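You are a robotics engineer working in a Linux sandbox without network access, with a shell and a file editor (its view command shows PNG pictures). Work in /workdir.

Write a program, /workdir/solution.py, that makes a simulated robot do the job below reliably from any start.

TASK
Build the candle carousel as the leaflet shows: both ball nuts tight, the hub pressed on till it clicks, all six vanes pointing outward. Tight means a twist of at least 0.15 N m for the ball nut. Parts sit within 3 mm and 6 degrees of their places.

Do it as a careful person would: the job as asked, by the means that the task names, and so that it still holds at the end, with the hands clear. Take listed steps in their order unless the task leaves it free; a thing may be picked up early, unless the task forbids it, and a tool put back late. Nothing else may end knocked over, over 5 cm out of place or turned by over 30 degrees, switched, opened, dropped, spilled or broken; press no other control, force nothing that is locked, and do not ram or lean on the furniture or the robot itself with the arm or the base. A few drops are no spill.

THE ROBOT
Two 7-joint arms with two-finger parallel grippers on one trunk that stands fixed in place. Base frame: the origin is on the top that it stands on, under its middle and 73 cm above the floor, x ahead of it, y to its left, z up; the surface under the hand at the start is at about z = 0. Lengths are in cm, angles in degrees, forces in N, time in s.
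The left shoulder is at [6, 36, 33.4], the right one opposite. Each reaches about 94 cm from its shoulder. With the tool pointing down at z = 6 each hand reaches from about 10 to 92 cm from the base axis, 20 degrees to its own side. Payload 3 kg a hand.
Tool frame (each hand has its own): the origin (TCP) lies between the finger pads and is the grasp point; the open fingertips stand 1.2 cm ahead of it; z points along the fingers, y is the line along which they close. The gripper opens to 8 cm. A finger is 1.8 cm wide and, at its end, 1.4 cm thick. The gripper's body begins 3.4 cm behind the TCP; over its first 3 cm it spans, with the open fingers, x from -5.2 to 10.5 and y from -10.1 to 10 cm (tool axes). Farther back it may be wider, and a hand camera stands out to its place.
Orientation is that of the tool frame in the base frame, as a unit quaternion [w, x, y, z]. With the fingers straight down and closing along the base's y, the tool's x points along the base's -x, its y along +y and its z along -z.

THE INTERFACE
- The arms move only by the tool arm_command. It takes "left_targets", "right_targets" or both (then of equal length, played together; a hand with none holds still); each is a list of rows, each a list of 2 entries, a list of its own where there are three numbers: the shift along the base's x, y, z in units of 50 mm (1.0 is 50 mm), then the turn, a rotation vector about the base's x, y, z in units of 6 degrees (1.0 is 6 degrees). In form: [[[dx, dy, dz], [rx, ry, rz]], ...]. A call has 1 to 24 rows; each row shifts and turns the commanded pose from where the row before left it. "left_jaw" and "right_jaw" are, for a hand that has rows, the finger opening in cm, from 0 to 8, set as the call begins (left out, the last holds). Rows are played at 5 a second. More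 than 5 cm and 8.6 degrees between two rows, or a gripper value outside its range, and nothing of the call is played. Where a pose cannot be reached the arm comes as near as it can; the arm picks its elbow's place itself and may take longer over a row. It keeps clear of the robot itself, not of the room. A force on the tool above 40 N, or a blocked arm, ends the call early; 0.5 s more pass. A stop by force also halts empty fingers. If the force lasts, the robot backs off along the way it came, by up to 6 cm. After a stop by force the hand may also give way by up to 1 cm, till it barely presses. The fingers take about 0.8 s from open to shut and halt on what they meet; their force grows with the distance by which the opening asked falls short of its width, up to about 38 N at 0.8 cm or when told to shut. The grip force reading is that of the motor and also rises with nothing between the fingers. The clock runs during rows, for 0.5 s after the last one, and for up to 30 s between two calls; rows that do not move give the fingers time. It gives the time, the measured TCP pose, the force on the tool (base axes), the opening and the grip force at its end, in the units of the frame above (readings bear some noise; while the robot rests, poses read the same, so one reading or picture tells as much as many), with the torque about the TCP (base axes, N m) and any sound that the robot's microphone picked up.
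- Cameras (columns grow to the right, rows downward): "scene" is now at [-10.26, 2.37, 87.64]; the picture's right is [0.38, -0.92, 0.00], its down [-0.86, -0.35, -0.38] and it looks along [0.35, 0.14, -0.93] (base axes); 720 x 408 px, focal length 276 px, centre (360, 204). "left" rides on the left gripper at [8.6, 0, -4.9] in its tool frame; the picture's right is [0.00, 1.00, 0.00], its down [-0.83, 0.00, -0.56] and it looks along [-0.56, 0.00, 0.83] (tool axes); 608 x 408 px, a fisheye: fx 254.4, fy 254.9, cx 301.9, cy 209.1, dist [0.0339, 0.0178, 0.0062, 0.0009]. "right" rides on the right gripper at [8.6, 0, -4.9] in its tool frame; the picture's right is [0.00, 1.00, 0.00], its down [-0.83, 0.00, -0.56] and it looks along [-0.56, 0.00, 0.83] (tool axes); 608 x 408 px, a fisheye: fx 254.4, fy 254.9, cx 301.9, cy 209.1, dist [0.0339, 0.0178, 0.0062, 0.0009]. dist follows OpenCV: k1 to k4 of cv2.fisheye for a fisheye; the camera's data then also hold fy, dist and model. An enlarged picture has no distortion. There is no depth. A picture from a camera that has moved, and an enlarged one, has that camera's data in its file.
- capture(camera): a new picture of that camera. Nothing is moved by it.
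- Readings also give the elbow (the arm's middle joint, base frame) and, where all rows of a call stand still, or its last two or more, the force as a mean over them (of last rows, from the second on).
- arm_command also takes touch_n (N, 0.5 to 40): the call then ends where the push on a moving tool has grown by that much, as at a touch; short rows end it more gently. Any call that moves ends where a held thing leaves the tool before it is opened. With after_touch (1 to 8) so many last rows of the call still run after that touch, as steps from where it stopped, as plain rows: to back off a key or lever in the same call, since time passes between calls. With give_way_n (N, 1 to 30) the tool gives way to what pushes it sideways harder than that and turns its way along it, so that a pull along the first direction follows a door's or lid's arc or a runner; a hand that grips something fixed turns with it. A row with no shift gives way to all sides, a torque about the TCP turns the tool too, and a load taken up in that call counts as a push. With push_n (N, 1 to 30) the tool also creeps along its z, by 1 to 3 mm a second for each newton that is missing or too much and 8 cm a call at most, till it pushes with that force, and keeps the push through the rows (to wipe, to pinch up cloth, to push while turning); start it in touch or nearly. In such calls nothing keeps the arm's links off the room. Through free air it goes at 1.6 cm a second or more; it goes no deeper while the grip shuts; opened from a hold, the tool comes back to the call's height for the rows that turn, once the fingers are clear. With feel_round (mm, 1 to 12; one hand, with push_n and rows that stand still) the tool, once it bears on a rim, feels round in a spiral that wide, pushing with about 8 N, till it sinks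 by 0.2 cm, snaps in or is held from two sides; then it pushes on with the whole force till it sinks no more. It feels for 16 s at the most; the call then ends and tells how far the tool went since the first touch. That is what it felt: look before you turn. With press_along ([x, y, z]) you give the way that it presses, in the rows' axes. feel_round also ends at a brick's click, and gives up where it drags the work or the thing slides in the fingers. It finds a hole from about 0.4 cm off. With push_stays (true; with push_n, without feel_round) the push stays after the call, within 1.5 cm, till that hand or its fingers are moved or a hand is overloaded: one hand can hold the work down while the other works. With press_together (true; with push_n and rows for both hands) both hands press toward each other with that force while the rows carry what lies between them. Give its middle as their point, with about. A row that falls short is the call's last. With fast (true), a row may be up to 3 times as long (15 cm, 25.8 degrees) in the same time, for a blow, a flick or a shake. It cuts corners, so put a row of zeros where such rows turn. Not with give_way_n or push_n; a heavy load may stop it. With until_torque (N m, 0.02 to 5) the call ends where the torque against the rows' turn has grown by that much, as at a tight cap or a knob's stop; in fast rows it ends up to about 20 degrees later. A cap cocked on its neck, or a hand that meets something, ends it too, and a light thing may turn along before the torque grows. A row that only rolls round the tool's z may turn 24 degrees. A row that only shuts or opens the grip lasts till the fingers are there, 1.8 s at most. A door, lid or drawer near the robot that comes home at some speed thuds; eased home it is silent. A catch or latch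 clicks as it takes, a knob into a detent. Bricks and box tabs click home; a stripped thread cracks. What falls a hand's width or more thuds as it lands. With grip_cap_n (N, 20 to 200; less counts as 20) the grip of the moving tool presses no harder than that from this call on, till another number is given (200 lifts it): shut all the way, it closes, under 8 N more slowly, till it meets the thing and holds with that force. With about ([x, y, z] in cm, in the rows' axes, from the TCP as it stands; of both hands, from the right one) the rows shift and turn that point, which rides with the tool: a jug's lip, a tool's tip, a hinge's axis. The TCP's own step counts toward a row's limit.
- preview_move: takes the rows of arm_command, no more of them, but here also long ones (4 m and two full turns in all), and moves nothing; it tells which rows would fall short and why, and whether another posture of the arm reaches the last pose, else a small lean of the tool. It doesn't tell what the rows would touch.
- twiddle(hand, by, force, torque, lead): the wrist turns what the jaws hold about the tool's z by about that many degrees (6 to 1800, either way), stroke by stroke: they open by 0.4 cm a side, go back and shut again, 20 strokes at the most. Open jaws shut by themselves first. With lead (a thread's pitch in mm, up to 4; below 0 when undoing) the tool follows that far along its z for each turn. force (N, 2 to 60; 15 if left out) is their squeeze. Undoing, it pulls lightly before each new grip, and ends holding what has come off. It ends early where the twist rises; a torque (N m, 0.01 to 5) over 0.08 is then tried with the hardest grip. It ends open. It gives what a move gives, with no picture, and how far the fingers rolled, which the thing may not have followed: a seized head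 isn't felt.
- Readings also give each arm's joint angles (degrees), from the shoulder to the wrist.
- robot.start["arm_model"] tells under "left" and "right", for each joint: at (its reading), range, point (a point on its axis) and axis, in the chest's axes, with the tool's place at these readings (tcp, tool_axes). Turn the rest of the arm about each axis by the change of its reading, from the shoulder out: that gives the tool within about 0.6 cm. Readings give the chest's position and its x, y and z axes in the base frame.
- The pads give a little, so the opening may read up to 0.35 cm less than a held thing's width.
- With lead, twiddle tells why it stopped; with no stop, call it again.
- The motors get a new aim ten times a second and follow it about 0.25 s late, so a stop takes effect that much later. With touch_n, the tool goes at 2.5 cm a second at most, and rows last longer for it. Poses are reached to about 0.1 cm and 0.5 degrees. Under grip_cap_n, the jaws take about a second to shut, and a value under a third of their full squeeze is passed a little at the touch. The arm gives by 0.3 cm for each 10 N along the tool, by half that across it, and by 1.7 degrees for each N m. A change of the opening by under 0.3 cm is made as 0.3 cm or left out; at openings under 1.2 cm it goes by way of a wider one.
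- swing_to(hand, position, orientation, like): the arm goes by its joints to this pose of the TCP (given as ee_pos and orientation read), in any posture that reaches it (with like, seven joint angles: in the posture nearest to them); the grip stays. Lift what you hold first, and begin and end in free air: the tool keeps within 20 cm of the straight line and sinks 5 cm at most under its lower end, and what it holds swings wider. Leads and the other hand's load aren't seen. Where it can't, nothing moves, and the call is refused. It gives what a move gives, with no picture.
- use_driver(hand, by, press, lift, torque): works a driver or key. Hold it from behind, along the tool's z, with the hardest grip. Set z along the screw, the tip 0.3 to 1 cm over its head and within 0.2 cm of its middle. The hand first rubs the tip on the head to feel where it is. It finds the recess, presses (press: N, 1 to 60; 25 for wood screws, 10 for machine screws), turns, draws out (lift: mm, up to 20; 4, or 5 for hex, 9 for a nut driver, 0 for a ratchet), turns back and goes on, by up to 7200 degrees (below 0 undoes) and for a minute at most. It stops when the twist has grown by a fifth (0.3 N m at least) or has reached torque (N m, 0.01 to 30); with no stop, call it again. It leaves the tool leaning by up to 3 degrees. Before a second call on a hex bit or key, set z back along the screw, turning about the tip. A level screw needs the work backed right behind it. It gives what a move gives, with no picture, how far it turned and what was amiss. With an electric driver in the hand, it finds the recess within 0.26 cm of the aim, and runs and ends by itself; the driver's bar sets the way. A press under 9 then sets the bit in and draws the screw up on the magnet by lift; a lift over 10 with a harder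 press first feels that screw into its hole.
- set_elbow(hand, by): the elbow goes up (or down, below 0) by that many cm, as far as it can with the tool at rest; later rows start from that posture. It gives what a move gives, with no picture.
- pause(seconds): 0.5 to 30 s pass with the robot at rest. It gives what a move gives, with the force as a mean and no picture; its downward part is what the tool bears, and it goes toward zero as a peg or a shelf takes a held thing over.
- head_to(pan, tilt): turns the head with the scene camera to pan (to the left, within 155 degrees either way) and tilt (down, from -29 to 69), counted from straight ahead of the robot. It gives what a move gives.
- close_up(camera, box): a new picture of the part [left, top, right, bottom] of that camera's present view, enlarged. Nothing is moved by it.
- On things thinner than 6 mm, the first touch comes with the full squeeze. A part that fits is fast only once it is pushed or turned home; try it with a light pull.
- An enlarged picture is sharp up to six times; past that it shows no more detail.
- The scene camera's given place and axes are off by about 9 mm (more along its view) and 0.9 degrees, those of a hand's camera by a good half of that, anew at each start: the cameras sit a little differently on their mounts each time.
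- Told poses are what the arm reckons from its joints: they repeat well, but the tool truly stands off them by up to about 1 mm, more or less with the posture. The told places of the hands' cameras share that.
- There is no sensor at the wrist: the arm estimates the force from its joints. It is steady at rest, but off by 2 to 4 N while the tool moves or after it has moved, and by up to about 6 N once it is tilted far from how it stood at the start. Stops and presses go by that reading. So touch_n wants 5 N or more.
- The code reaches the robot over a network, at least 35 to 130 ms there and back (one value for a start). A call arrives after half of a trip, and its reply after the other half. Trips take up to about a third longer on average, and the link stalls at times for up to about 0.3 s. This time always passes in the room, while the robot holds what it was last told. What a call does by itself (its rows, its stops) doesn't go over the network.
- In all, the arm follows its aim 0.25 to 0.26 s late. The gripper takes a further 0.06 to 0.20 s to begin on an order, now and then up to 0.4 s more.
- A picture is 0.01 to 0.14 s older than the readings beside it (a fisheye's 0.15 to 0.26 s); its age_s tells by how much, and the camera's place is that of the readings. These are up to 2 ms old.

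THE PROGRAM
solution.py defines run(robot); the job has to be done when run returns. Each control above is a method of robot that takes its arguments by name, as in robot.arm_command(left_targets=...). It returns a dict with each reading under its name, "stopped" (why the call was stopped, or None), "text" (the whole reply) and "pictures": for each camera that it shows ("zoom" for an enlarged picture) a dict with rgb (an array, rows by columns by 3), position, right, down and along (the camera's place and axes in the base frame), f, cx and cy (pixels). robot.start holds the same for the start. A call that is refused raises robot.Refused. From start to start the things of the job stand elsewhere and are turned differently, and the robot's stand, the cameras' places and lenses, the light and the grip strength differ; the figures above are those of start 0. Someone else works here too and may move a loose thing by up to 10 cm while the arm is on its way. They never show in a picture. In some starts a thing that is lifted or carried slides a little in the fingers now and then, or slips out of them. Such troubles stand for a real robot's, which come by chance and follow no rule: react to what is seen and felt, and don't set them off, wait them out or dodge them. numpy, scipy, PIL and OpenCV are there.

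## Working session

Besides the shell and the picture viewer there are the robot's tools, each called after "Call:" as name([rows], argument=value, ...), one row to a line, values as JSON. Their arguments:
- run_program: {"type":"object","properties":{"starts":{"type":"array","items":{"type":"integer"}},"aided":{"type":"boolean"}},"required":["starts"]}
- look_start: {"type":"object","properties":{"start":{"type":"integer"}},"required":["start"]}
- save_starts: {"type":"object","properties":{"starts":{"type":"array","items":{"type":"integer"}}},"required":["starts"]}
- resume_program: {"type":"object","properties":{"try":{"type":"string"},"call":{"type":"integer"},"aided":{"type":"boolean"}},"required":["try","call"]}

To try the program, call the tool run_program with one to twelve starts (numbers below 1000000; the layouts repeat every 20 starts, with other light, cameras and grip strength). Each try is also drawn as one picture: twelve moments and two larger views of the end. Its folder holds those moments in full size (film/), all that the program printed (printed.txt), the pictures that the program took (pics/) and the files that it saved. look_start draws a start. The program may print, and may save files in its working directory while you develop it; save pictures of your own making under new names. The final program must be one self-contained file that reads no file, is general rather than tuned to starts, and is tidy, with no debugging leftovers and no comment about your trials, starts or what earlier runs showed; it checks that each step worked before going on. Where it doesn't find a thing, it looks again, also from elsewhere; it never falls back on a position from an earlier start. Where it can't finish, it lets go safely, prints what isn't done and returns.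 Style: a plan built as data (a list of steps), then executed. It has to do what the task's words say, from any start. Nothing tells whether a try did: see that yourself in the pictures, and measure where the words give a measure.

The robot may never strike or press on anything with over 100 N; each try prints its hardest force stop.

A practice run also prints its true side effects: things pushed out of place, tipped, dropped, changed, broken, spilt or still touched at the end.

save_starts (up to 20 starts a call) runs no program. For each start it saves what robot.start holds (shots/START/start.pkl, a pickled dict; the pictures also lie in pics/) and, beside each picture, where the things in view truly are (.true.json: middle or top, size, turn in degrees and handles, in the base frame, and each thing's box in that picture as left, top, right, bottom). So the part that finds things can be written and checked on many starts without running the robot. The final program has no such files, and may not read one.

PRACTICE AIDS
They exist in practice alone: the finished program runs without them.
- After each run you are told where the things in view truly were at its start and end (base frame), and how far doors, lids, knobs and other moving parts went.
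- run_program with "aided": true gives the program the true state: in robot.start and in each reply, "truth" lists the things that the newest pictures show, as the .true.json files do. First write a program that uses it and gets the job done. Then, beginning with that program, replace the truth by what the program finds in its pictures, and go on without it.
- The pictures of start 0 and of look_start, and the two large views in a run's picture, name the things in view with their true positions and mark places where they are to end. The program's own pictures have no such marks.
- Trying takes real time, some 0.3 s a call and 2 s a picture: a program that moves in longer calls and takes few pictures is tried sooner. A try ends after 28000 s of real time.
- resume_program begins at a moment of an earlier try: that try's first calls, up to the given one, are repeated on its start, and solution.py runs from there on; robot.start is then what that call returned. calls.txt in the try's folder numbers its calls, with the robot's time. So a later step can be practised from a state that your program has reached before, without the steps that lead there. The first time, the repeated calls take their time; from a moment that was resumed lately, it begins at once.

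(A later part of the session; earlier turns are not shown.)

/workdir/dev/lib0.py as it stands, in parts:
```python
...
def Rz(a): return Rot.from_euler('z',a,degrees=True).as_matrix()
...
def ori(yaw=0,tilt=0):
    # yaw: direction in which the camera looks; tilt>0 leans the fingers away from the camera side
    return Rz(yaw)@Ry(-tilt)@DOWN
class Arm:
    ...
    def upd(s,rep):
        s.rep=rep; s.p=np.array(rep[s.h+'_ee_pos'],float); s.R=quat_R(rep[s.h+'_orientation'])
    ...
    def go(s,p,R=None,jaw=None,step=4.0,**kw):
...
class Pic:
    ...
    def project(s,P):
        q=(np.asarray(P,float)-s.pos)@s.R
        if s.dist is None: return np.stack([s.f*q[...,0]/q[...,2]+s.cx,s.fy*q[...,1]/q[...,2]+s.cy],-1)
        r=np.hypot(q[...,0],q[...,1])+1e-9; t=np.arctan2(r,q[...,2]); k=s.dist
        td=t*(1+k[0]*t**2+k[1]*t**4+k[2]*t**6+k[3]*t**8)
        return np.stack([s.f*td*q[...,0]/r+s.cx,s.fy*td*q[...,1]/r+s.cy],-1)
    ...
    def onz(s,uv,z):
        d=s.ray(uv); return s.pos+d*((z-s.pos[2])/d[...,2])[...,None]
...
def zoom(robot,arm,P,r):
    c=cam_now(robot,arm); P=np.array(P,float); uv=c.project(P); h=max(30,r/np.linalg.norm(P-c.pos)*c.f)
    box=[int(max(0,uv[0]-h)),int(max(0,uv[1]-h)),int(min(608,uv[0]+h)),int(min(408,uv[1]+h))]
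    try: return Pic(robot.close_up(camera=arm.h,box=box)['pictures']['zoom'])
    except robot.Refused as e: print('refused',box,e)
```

View /tmp/a.png

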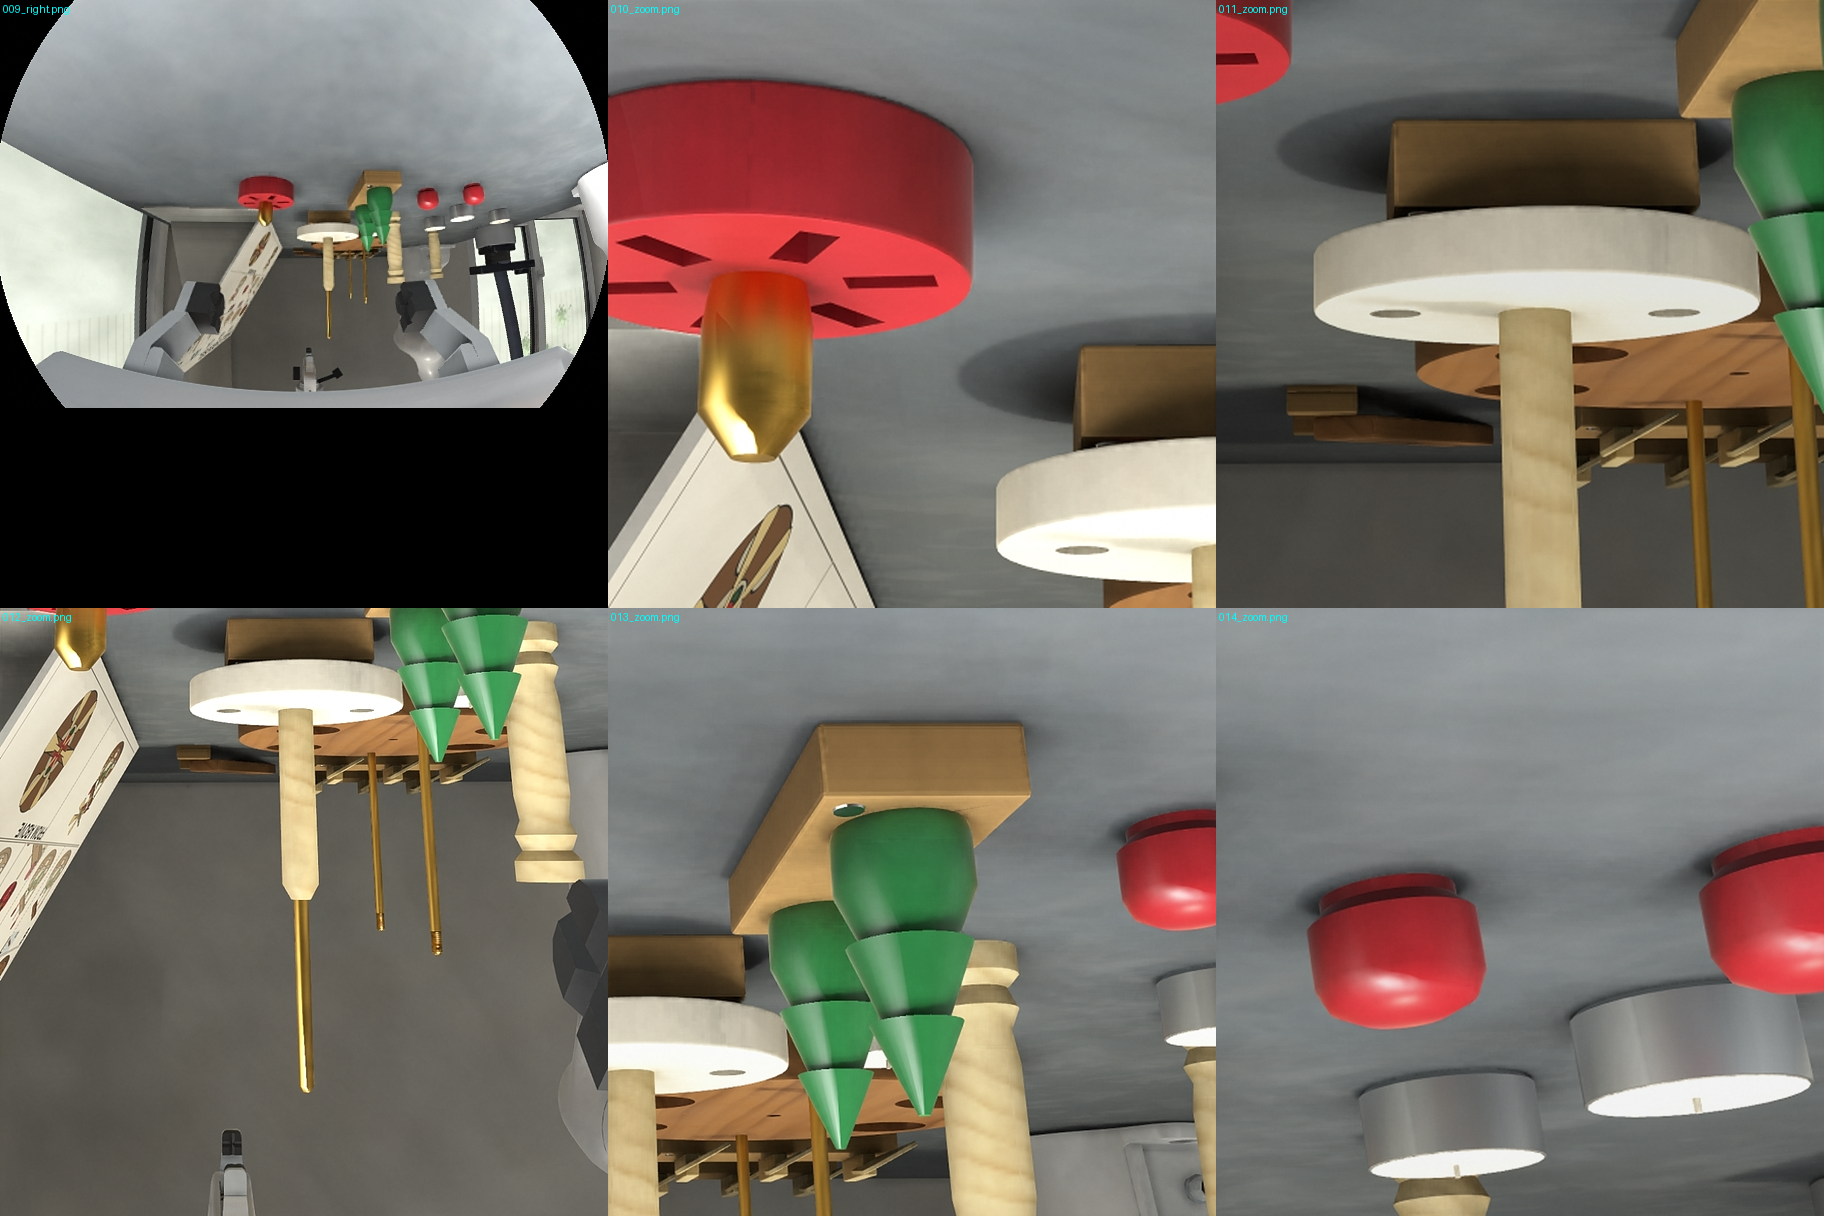

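View /tmp/b.png

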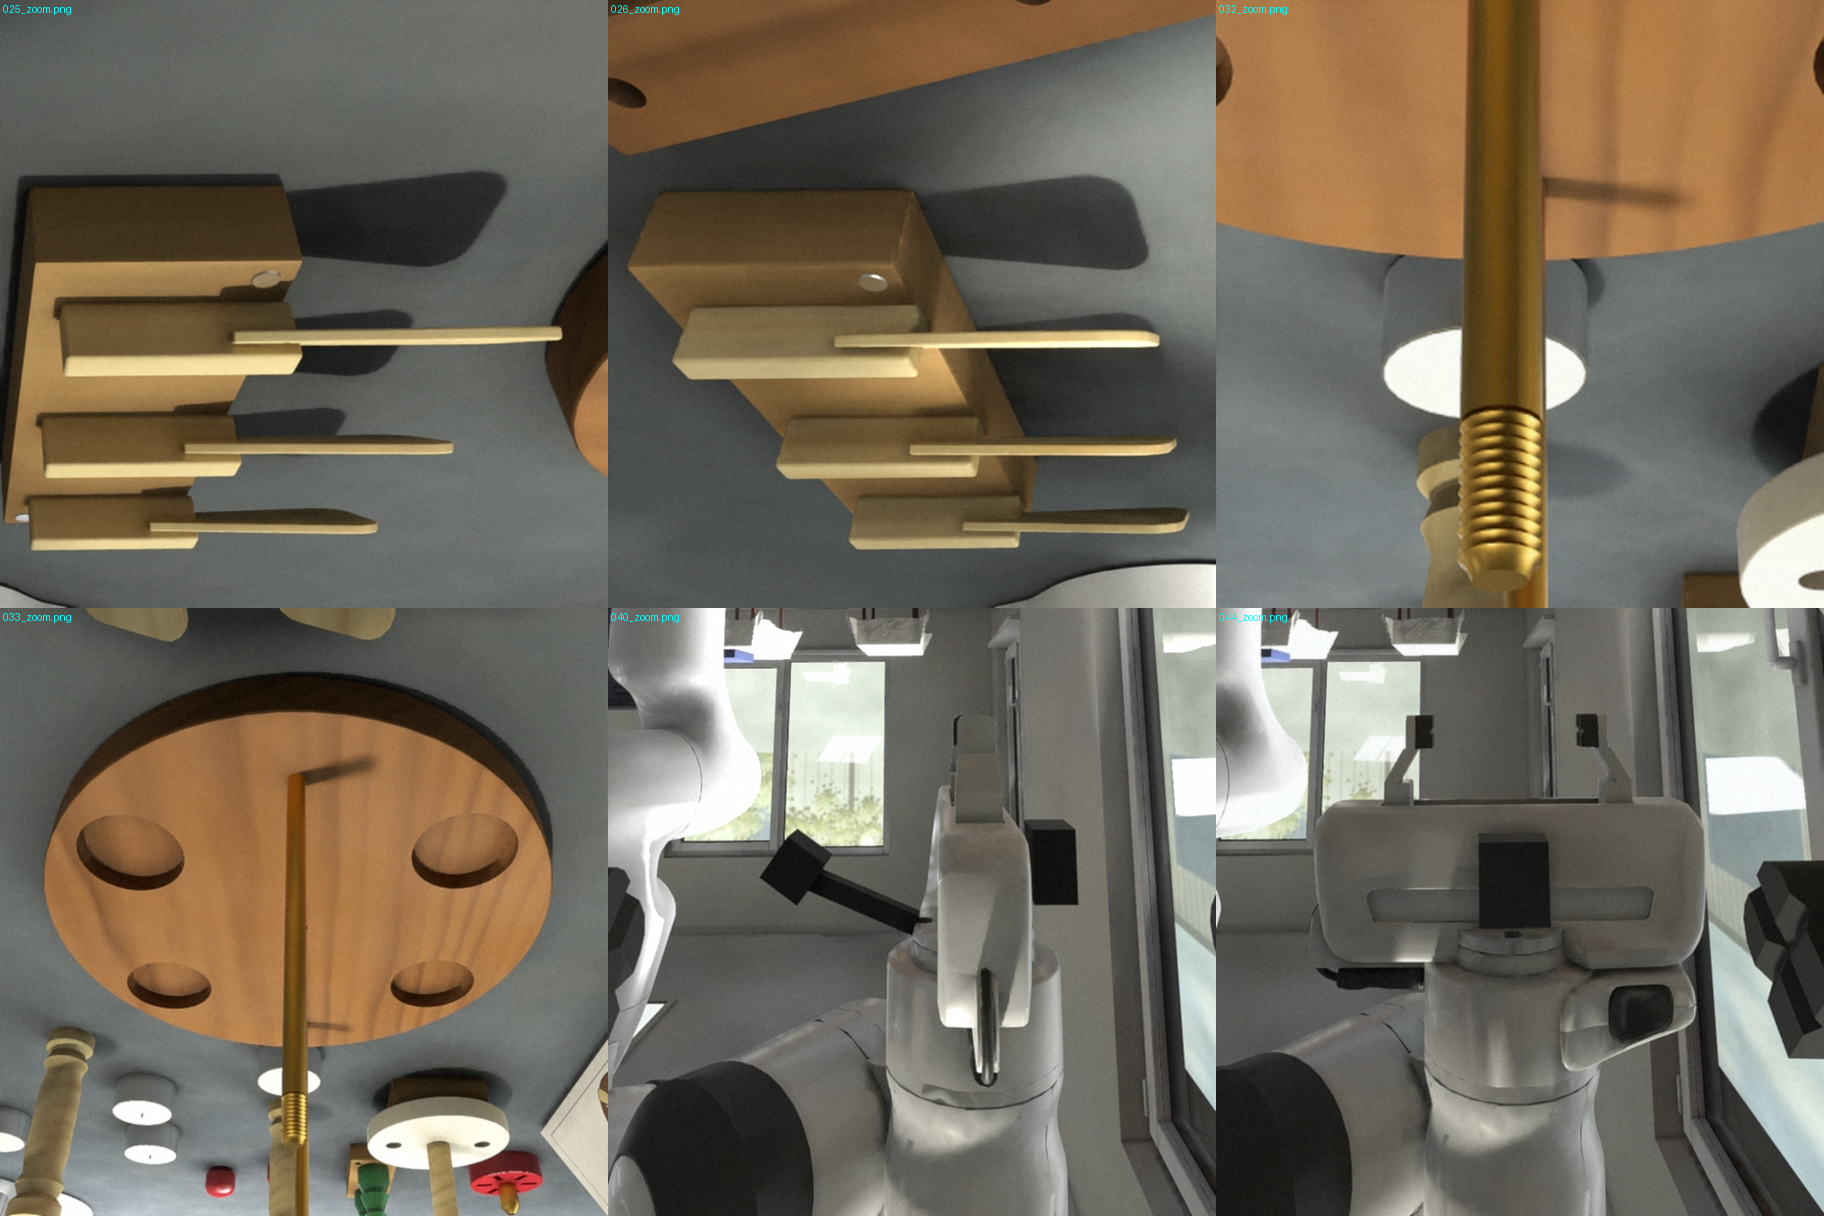

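```bash
cd /workdir; cat > dev/e3.py <<'EOF'
import json
def run(robot):
    L=Arm(robot,'left'); R=Arm(robot,'right'); log=[]
    def settle(a): a.upd(robot.pause(seconds=0.5))
    def shot(a,P,r,tag):
        p=zoom(robot,a,P,r); log.append(dict(tag=tag,h=a.h,pic=p.__dict__,p=a.p,R=a.R,j=a.rep[a.h+'_joint angles'],gap=a.rep[a.h+'_finger_gap']))
    F=np.array([33.8,7.9,1.8])
    def view(a,P,yaw,tilt,dist,off=0):
        Rr=ori(yaw,tilt); ax=Rr@np.array([-np.sin(np.radians(34-off)),0,np.cos(np.radians(34-off))])
        cam=np.array(P)-ax*dist; a.go(cam-Rr@np.array([8.6,0,-4.9]),Rr); settle(a)
    L.go([35,48,36],ori(0))
    R.go([40,-10,36],ori(0))
    for yaw,tilt,d,off in [(0,0,34,20),(-40,0,34,15),(40,0,34,15),(90,0,34,10),(140,0,34,10),(180,0,34,20),(140,-25,36,0),(90,20,36,20),(90,0,28,20)]:
        view(R,F,yaw,tilt,d,off); shot(R,F,12,'foot')
    R.go([36,-10,32],ori(90))
    for nm,P,r,d in [('turn',[42.5,-13,3],6,32),('hub',[49,-25,1.5],3.5,32)]:
        for yaw in [90,30]:
            view(R,P,yaw,0,d,20); shot(R,P,r,nm)
    view(R,[49,-25,1.5],60,0,17,20); shot(R,[49,-25,1.5],3.5,'hub')
    R.go([30,-25,30],ori(60))
    view(R,[23.4,-10.8,1.6],90,0,22,20); shot(R,[23.4,-10.8,1.6],3,'tea')
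    shot(R,[20.3,-4.5,10.5],2,'pillar')
    R.go([30,-40,34],ori(0))
    for yaw,tilt,d,off in [(0,0,34,20),(-40,0,34,15),(-90,0,34,10),(-140,0,34,10),(-180,0,34,20),(-90,20,36,20)]:
        view(L,F,yaw,tilt,d,off); shot(L,F,12,'foot')
    L.go([36,30,30],ori(-90))
    for yaw in [-90,-150,-30]:
        view(L,[29.7,26,3],yaw,0,16,25); shot(L,[29.7,26,3],6,'vane')
    view(L,[43.4,36.3,1],-30,0,24,25); shot(L,[43.4,36.3,1],11,'beam')
    L.go([34,12,30],ori(-90,45)); 
    R.go([36,-5,27],ori(30,0)); settle(L)
    shot(L,R.p+R.R@[0,4,0],2.5,'pad')
    shot(L,R.p+R.R@[0,-4,0],2.5,'pad')
    R.go([36,-5,27],ori(90,0),jaw=3); settle(L); settle(R)
    shot(L,R.p,3,'pad')
    shot(R,R.p,3,'pad')
    pickle.dump(log,open('log.pkl','wb'))
EOF
cat dev/lib0.py dev/e3.py > solution.py
```

```text
(no output)
```

Call:
run_program(starts=[1])

```text
start 1: the program ran to its end; ended at 105 s after 92 calls; force stops 0; side effects: none; picture: runs/005_start1/film.png
truly, at the start (base frame, cm): carousel foot middle [33.8, 7.9, 7.4], turned -90.0 degrees; tall tealight middle [23.4, -10.8, 1.0], turned -93.0 degrees; tall tealight middle [32.9, -6.7, 1.0], turned -74.0 degrees; tall tealight middle [12.3, -15.3, 1.0], turned -89.0 degrees; tall tealight middle [22.5, -18.0, 1.0], turned -129.0 degrees; turntable with spindle middle [42.5, -13.0, 9.3], turned -90.0 degrees; turned tree middle [39.0, -22.7, 3.5], turned -90.0 degrees; turned pillar middle [20.3, -4.5, 5.3], turned -81.0 degrees; turned tree middle [39.0, -28.3, 3.5], turned -90.0 degrees; turned pillar middle [32.5, -14.0, 5.3], turned -58.0 degrees; cross beam middle [43.4, 36.3, 1.1], turned -70.0 degrees; wooden vane middle [24.5, 39.9, 1.9], turned -90.0 degrees; wooden vane middle [29.7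, 39.9, 1.9], turned -90.0 degrees; wooden vane middle [34.9, 39.9, 1.9], turned -90.0 degrees; wooden vane middle [24.5, 25.9, 1.9], turned -90.0 degrees; wooden vane middle [29.7, 25.9, 1.9], turned -90.0 degrees
truly, at the end (base frame, cm): carousel foot middle [33.8, 7.9, 7.4], turned -90.0 degrees; tall tealight middle [23.4, -10.8, 1.0], turned -93.0 degrees; tall tealight middle [32.9, -6.7, 1.0], turned -74.0 degrees; tall tealight middle [12.3, -15.3, 1.0], turned -89.0 degrees; tall tealight middle [22.5, -18.0, 1.0], turned -129.0 degrees; turntable with spindle middle [42.5, -13.0, 9.3], turned -90.0 degrees; turned tree middle [39.0, -22.7, 3.5], turned -90.0 degrees; turned pillar middle [20.3, -4.5, 5.3], turned -81.0 degrees; turned tree middle [39.0, -28.3, 3.5], turned -90.0 degrees; turned pillar middle [32.5, -14.0, 5.3], turned -58.0 degrees; cross beam middle [43.4, 36.3, 1.1], turned -70.0 degrees; wooden vane middle [24.5, 39.9, 1.9], turned -90.0 degrees; wooden vane middle [29.7, 39.9, 1.9], turned -90.0 degrees; wooden vane middle [34.9, 39.9, 1.9], turned -90.0 degrees; wooden vane middle [24.5, 25.9, 1.9], turned -90.0 degrees; wooden vane middle [29.7, 25.9, 1.9], turned -90.0 degrees
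left go [24.42 22.95 13.9 ] -> [27.29 21.29 13.87] None [-21.8, -98.1, 89.0, 173.6, 89.6, 98.2, -135.1]
left go [34.98 22.95 13.9 ] -> [30.62 22.01 13.99] None [-31.9, -82.9, 85.5, 169.5, 84.2, 83.9, -102.2]
```

```bash
cd /workdir; ls runs/005_start1/; cat > tools/sheet.py <<'EOF'
import numpy as np, cv2
def sheet(ims,out,cols=4,w=400,labels=None):
    rows=(len(ims)+cols-1)//cols; hs=[int(round(i.shape[0]*min(w/i.shape[1],w/i.shape[0]))) for i in ims]; h=max(hs)
    m=np.zeros((rows*h,cols*w,3),np.uint8)
    for k,i in enumerate(ims):
        s=min(w/i.shape[1],w/i.shape[0]); j=cv2.resize(np.ascontiguousarray(i).astype(np.uint8),None,fx=s,fy=s,interpolation=cv2.INTER_AREA if s<1 else cv2.INTER_CUBIC)[:h,:w]
        if j.ndim==2: j=np.dstack([j]*3)
        y,x=(k//cols)*h,(k%cols)*w; m[y:y+j.shape[0],x:x+j.shape[1]]=j
        cv2.putText(m,str(labels[k] if labels else k),(x+3,y+13),0,0.45,(0,255,255),1)
    cv2.imwrite(out,m[...,::-1])
EOF
python3 -c "
import pickle,sys,glob; sys.path.insert(0,'tools')
from sheet import sheet
log=pickle.load(open(glob.glob('runs/005_start1/**/log.pkl',recursive=True)[0],'rb'))
sheet([l['pic']['rgb'] for l in log[:-4]],'/tmp/a.png',7,240,[str(i)+l['tag'] for i,l in enumerate(log)])
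sheet([l['pic']['rgb'] for l in log[-4:]],'/tmp/b.png',4,400)
"
```

```text
calls.txt
film
film.png
log.pkl
pics
printed.txt
solution.py
```

View /tmp/a.png

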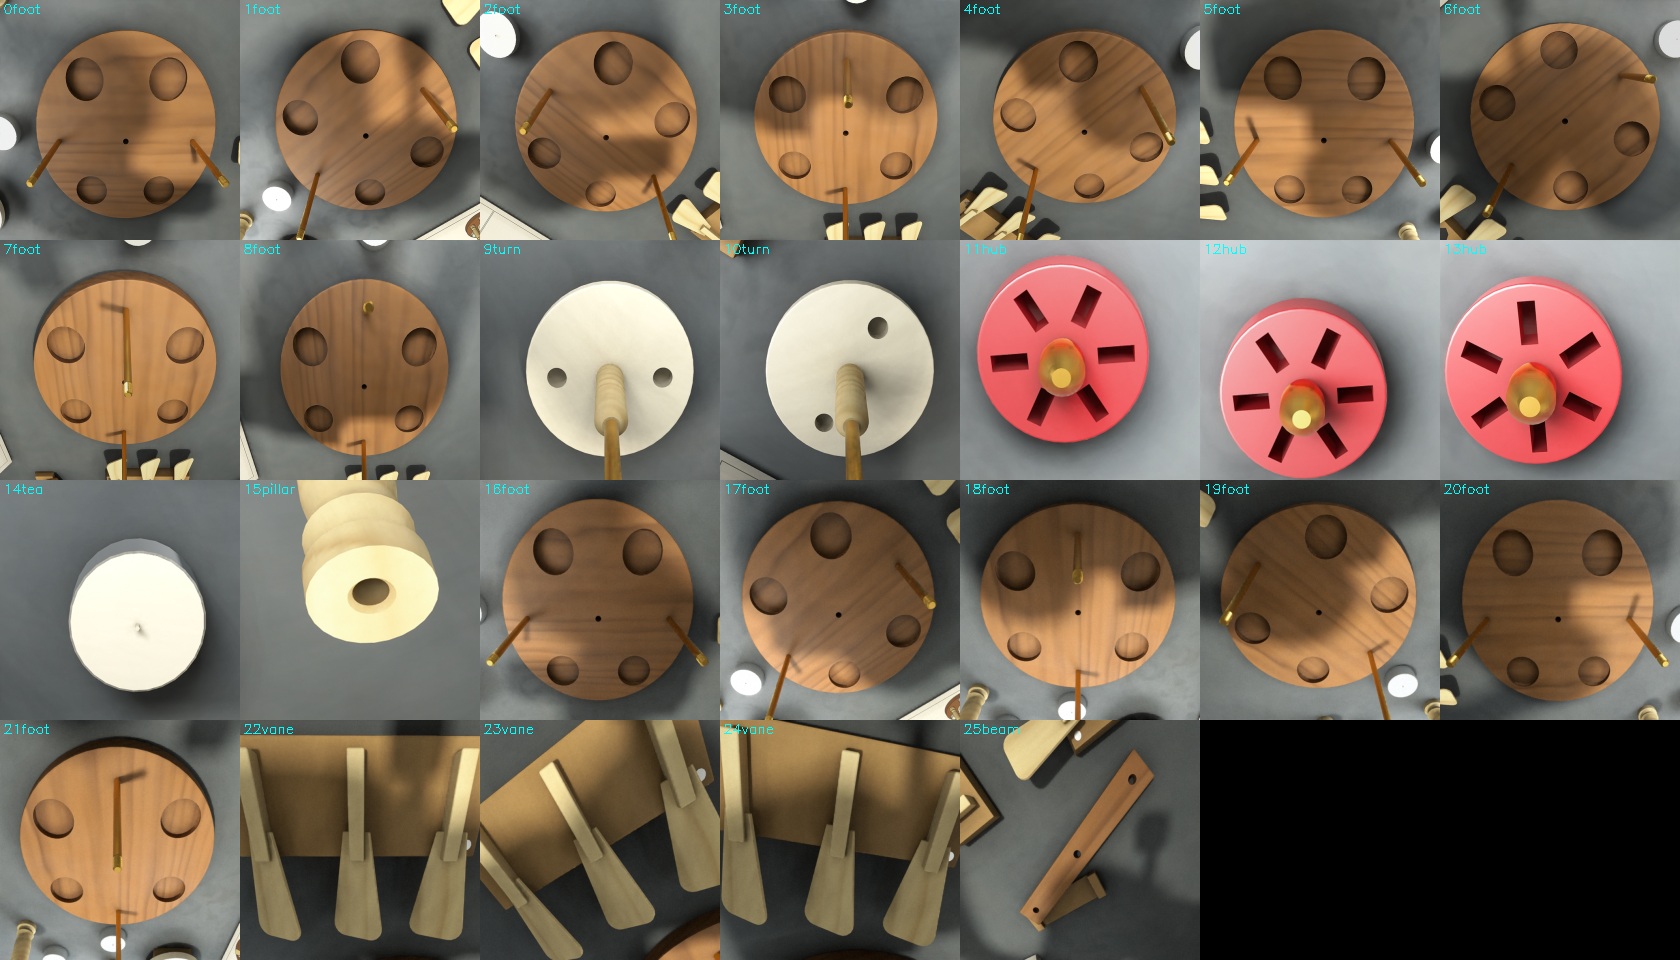

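View /tmp/b.png

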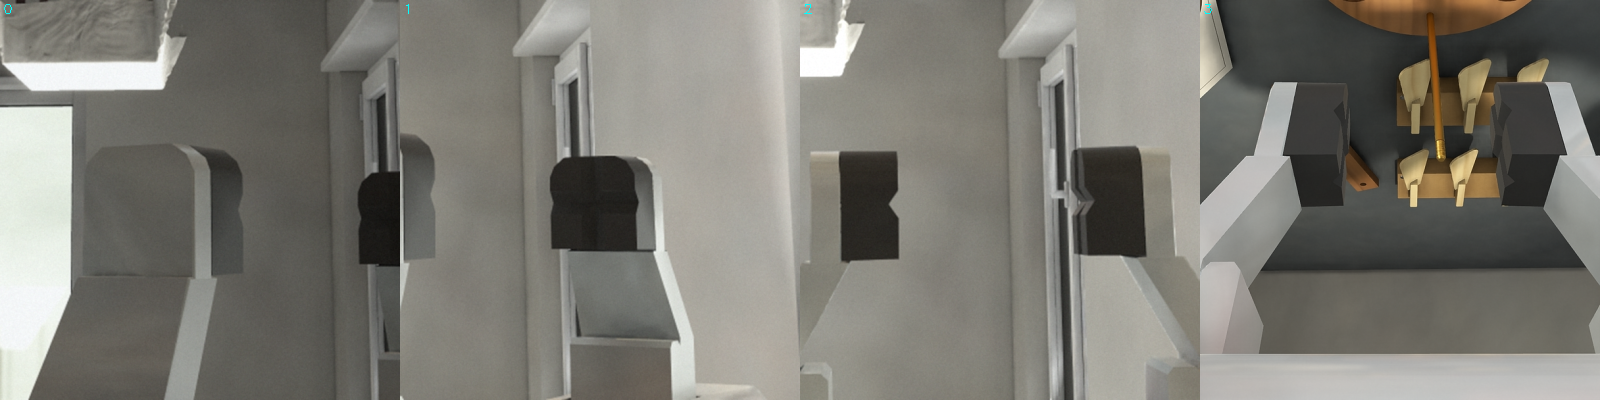

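```bash
cd /workdir; cat > dev/ba.py <<'EOF'
import sys,pickle; sys.path+=['/workdir/dev','/workdir/tools']
from lib0 import *
from sheet import sheet
from scipy.optimize import least_squares
def mk(d):
    p=Pic.__new__(Pic); p.__dict__.update(d); p.cx-=0.5; p.cy-=0.5; p.pos0=p.pos.copy(); p.R0=p.R.copy(); p.img=cv2.GaussianBlur(p.rgb.astype(np.float32),(0,0),0.7); p.f0=p.f; return p
def setcal(p,c):
    p.pos=p.pos0+p.R0@c[:3]; p.R=p.R0@Rot.from_rotvec(c[3:6],degrees=True).as_matrix()
def circ(c,r,n):
    a=np.arange(n)*2*np.pi/n; return np.array(c)+r*np.stack([np.cos(a),np.sin(a),0*a],1), np.stack([-np.sin(a),np.cos(a),0*a],1)
def seg(a,b,n):
    a=np.array(a,float); b=np.array(b,float); t=(np.arange(n)+.5)/n; return a+t[:,None]*(b-a), np.tile((b-a)/np.linalg.norm(b-a),(n,1))
def cat(l): return np.vstack([a for a,b in l]),np.vstack([b for a,b in l])
def edges(p,P,T,w):
    uv=p.project(P); t=p.project(P+0.01*T)-uv; t/=np.linalg.norm(t,axis=1,keepdims=True); n=np.stack([t[:,1],-t[:,0]],1)
    s=np.arange(-w-1,w+1.01,0.5); acc=0
    for k in (-1,0,1):
        g=(uv[:,None]+s[None,:,None]*n[:,None]+k*t[:,None]).astype(np.float32)
        acc=acc+cv2.remap(p.img,g[...,0],g[...,1],cv2.INTER_LINEAR,borderMode=cv2.BORDER_REPLICATE)/3
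    g=np.linalg.norm(acc[:,2:]-acc[:,:-2],axis=2); s=s[1:-1]
    sc=g*np.exp(-0.5*(s/w)**2); sc[:,1:-1]*=(g[:,1:-1]>=g[:,2:])&(g[:,1:-1]>=g[:,:-2]); i=sc[:,1:-1].argmax(1)+1; r=np.arange(len(P))
    a,b,c=g[r,i-1],g[r,i],g[r,i+1]; d=s[i]+0.25*(a-c)/np.minimum(a-2*b+c,-1e-6)
    H,W=p.img.shape[:2]
    ok=(sc[r,i]>3)&(uv[:,0]>3)&(uv[:,1]>3)&(uv[:,0]<W-4)&(uv[:,1]<H-4)
    return uv+d[:,None]*n,n,ok*np.minimum(b/15,1)
def fit(pics,model,x,ws,prior=None):
    x=np.array(x,float)
    for w in ws:
        M=[edges(p,*model(x,i),w) for i,p in enumerate(pics)]
        def res(x):
            o=[]
            for i,p in enumerate(pics):
                P,T=model(x,i); e,n,wt=M[i]; o.append(((p.project(P)-e)*n).sum(1)*wt)
            if prior: o.append(prior(x))
            return np.concatenate(o)
        r=least_squares(res,x,loss='cauchy',f_scale=max(0.4,w/6),max_nfev=15); x=r.x
    return x,np.median(abs(r.fun[r.fun!=0]))
def draw(p,P):
    im=p.rgb.copy()
    for u in p.project(P): cv2.circle(im,(int(round(u[0]*8)),int(round(u[1]*8))),8,(0,255,0),-1,cv2.LINE_AA,3)
    return im
EOF
cat > dev/ba1.py <<'EOF'
from ba import *
log=pickle.load(open('/workdir/runs/005_start1/log.pkl','rb'))
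np.set_printoptions(precision=3,suppress=True,linewidth=150)
out={}
for h in ['right','left']:
    pics=[mk(l['pic']) for l in log if l['tag']=='foot' and l['h']==h]
    holes=[]
    for p in pics:
        g=cv2.GaussianBlur(p.img[...,0],(0,0),3); u=p.project([33.8,7.9,1.8]).astype(int); sub=g[u[1]-40:u[1]+40,u[0]-40:u[0]+40]; y,x=np.unravel_index(sub.argmin(),sub.shape); holes.append([x+u[0]-40,y+u[1]-40])
    def r0(x):
        o=[]
        for p,hh in zip(pics,holes): setcal(p,x[:6]); o.append(p.project([x[6],x[7],1.8])-hh)
        return np.concatenate(o+[x[:6]/0.5])
    x0=least_squares(r0,np.r_[np.zeros(6),33.8,7.9]).x; print(x0)
    def model(x,i):
        setcal(pics[i],x[:6]); fx,fy,yaw,z,R,rx,ry,rr,hr=x[6:15]
        P,T=cat([circ([0,0,0],R,120),circ([0,0,0],hr,20)]+[circ([a*rx,b*ry,0],rr,40) for a in(1,-1) for b in (1,-1)]+([circ([0,b*x[15],x[16]],x[17],16) for b in (1,-1)] if len(x)>15 else []))
        return P@Rz(yaw).T+[fx,fy,z],T@Rz(yaw).T
    x=np.r_[x0,0,1.8,10.25,5.8,4.4,2.0,0.33]
    x,m=fit(pics,model,x,[14,10,6,4,3,2,2]); print(h,x,m)
    out[h]=x
    sheet([draw(p,model(x,i)[0]) for i,p in enumerate(pics)][:3],f'/tmp/{h}.png',3,608)
    for i,p in enumerate(pics):
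        y,m=fit([p],lambda y,_:model(np.r_[x[:6],y,x[10:]],i),x[6:10],[3,2]); print('   ',y-x[6:10],round(m,2))
pickle.dump(out,open('/tmp/cal.pkl','wb'))
EOF
cd dev; python3 ba1.py
```

```text
[-0.671  0.016 -0.826 -0.126  0.286  0.453 33.914  8.069]
right [-0.513 -0.096 -0.8   -0.443  0.082  0.135 33.887  8.066 -0.178  2.135 10.302  6.211  4.349  1.966  0.317] 0.22305407398004162
    [-0.002  0.009  0.024 -0.006] 0.12
    [ 0.007 -0.007  0.022 -0.036] 0.16
    [ 0.001 -0.017  0.006  0.024] 0.15
    [ 0.    -0.009 -0.008  0.031] 0.15
    [ 0.002 -0.024  0.033  0.001] 0.17
    [-0.007  0.005  0.038 -0.032] 0.17
    [-0.003  0.005 -0.071 -0.015] 0.1
    [ 0.023 -0.022  0.071  0.053] 0.2
    [-0.012  0.005  0.002 -0.007] 0.12
[ 0.259 -0.446  1.034 -0.068  0.14   0.232 33.706  7.952]
left [ 0.141 -0.47   1.238  0.01   0.255  0.522 33.697  7.978 -0.48   1.84  10.317  6.219  4.351  1.961  0.305] 0.20765174358828362
    [-0.005  0.006 -0.023  0.006] 0.12
    [-0.003 -0.027 -0.023  0.022] 0.16
    [ 0.005  0.001 -0.015 -0.015] 0.17
    [-0.001 -0.004  0.031 -0.006] 0.14
    [0.    0.004 0.001 0.006] 0.15
    [ 0.003 -0.013 -0.014 -0.021] 0.19
```

View /tmp/right.png

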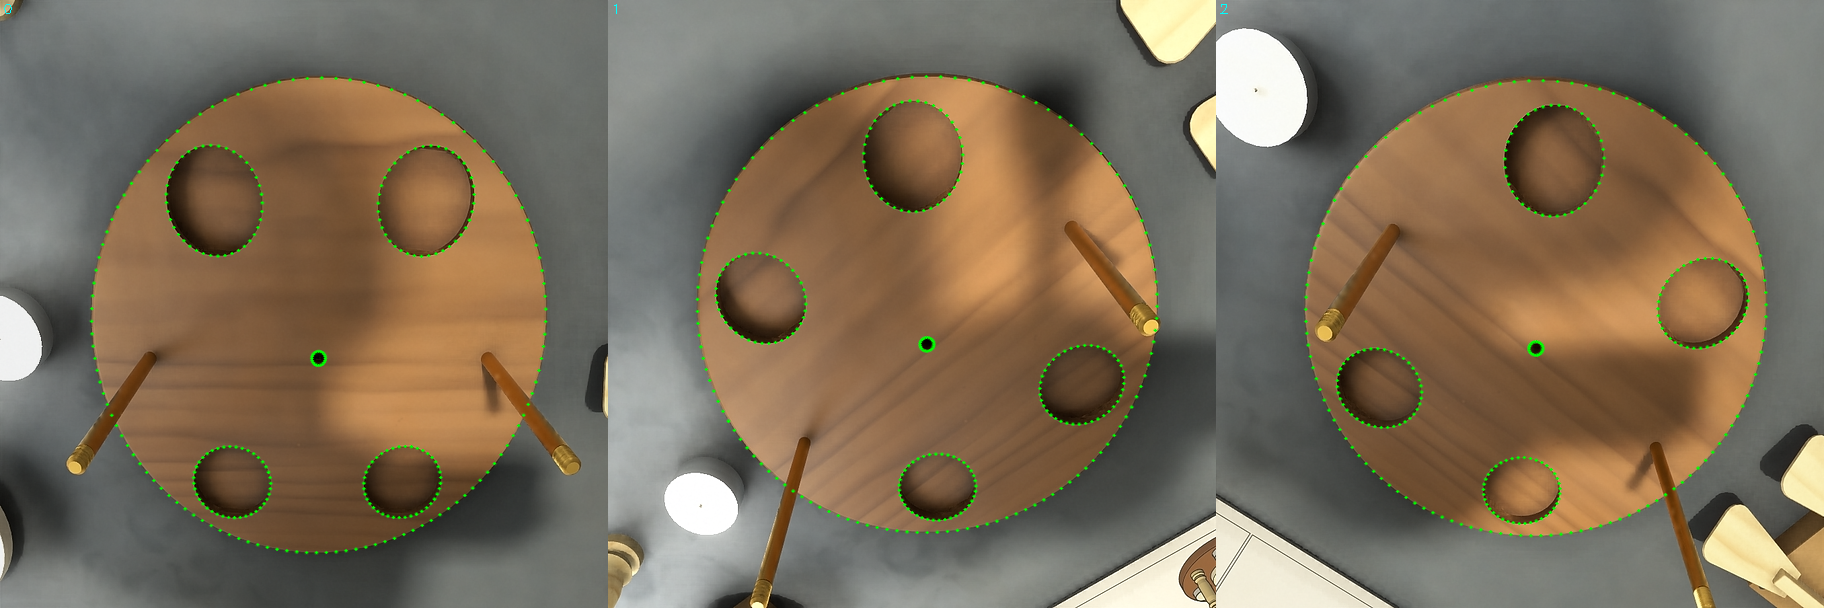

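```bash
cd /workdir/dev; cat >> ba.py <<'EOF'
def rect(p,o,u,v,ur,vr,ppc=60,grid=1.0):
    a=np.arange(ur[0],ur[1],1/ppc); b=np.arange(vr[1],vr[0],-1/ppc); A,B=np.meshgrid(a,b)
    P=np.array(o)+A[...,None]*np.array(u)+B[...,None]*np.array(v); g=p.project(P).astype(np.float32)
    im=cv2.remap(p.rgb,g[...,0],g[...,1],cv2.INTER_CUBIC)
    if grid:
        ov=im.copy()
        for k in np.arange(np.ceil(ur[0]/grid)*grid,ur[1],grid):
            x=int(round((k-ur[0])*ppc)); cv2.line(ov,(x,0),(x,im.shape[0]),(0,255,255),1); cv2.putText(im,'%g'%k,(x+2,im.shape[0]-4),0,0.4,(0,255,255))
        for k in np.arange(np.ceil(vr[0]/grid)*grid,vr[1],grid):
            y=int(round((vr[1]-k)*ppc)); cv2.line(ov,(0,y),(im.shape[1],y),(0,255,255),1); cv2.putText(im,'%g'%k,(2,y-2),0,0.4,(0,255,255))
        im=cv2.addWeighted(im,0.7,ov,0.3,0)
    return im
def load(run,n):
    import json,glob
    f=glob.glob(f'/workdir/runs/{run}/pics/{n:03d}_*.png')[0]; d=json.load(open(f[:-4]+'.json')); d['rgb']=cv2.imread(f)[...,::-1].copy(); return mk(Pic(d).__dict__)
def side(p,xy,r,zr,ppc=60,grid=1.0):
    d=np.array([xy[0],xy[1],0])-p.pos; d[2]=0; d/=np.linalg.norm(d); return rect(p,[xy[0],xy[1],0],[d[1],-d[0],0],[0,0,1],(-r,r),zr,ppc,grid)
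def hcat(ims,out):
    H=max(i.shape[0] for i in ims); cv2.imwrite(out,np.hstack([np.pad(i,((H-i.shape[0],0),(0,4),(0,0))) for i in ims])[...,::-1])
EOF
cat > ba2.py <<'EOF'
from ba import *
log=pickle.load(open('/workdir/runs/005_start1/log.pkl','rb')); cal=pickle.load(open('/tmp/cal.pkl','rb'))
np.set_printoptions(precision=3,suppress=True,linewidth=150)
def get(i):
    p=mk(log[i]['pic']); setcal(p,cal[log[i]['h']]); return p
def L4(n,h):
    p=load('004_start1',n); setcal(p,cal[h]); return p
# turntable
pics=[get(9),get(10)]
def m(x,i):
    P,T=cat([circ([0,0,0],x[4],90),circ([x[5],0,0],x[6],24),circ([-x[5],0,0],x[6],24)]); return P@Rz(x[3]).T+x[:3],T@Rz(x[3]).T
x,e=fit(pics,m,[42.6,-12.9,3,0,4.5,2.9,0.5],[20,12,8,5,3,2]); print('turn',x,e)
def m(x,i):
    l=[circ([0,0,0],x[4],90)]
    for k in range(6):
        P,T=cat([seg([x[5],x[7],0],[x[6],x[7],0],8),seg([x[5],-x[7],0],[x[6],-x[7],0],8),seg([x[5],-x[7],0],[x[5],x[7],0],3),seg([x[6],-x[7],0],[x[6],x[7],0],3)]); l.append((P@Rz(60*k).T,T@Rz(60*k).T))
    P,T=cat(l); return P@Rz(x[3]).T+x[:3],T@Rz(x[3]).T
pics=[get(11),get(12),get(13)]
c=[p.onz(np.array([(p.img[...,0]-p.img[...,1]>60).nonzero()[k].mean() for k in (1,0)]),1.4) for p in pics]; print(c)
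x,e=fit(pics,m,[*c[2][:2],1.8,0,2.6,1.05,2.1,0.23],[24,16,12,8,5,3,2]); print('hub',x,e); hub=x
pics=[get(14)]; x,e=fit(pics,lambda x,i:circ([x[0],x[1],x[2]],1.9,60),[23.5,-10.7,1.7],[30,16,8,4,2]); print('tea',x,e)
pics=[get(15)]; x,e=fit(pics,lambda x,i:circ([x[0],x[1],10.6],x[2],60),[20.4,-4.4,1.25],[30,16,8,4,2]); print('pillar',x,e)
a=rect(pics[0],[x[0],x[1],10.6],[1,0,0],[0,1,0],(-1.5,1.5),(-1.5,1.5),100,0.5)
n=L4(14,'right'); print('nut',n.onz(np.array([178,295.]),0.3))
hcat([side(L4(12,'right'),[42.6,-12.9],5,(0,19),45),side(L4(12,'right'),[32.6,-13.9],2,(0,11.5),70),side(L4(13,'right'),[39.1,-28.2],2,(0,7.5),110,0.5),side(L4(10,'right'),hub[:2],3,(0,5),90,0.5),a],'/tmp/a.png')
EOF
python3 ba2.py
```

```text
turn [ 42.592 -12.896   3.591   0.126   4.552   2.886   0.531] 0.2894477555685294
[array([ 50.188, -25.743,   1.4  ]), array([ 50.033, -25.676,   1.4  ]), array([ 50.097, -25.877,   1.4  ])]
hub [ 50.052 -25.824   1.923  -0.382   2.607   0.987   2.254   0.134] 0.6578678709547674
tea [ 23.481 -10.497   1.27 ] 0.27094191709984183
pillar [20.433 -4.422  1.297] 0.31378413322153653
nut [ 31.948 -24.815   0.3  ]
```

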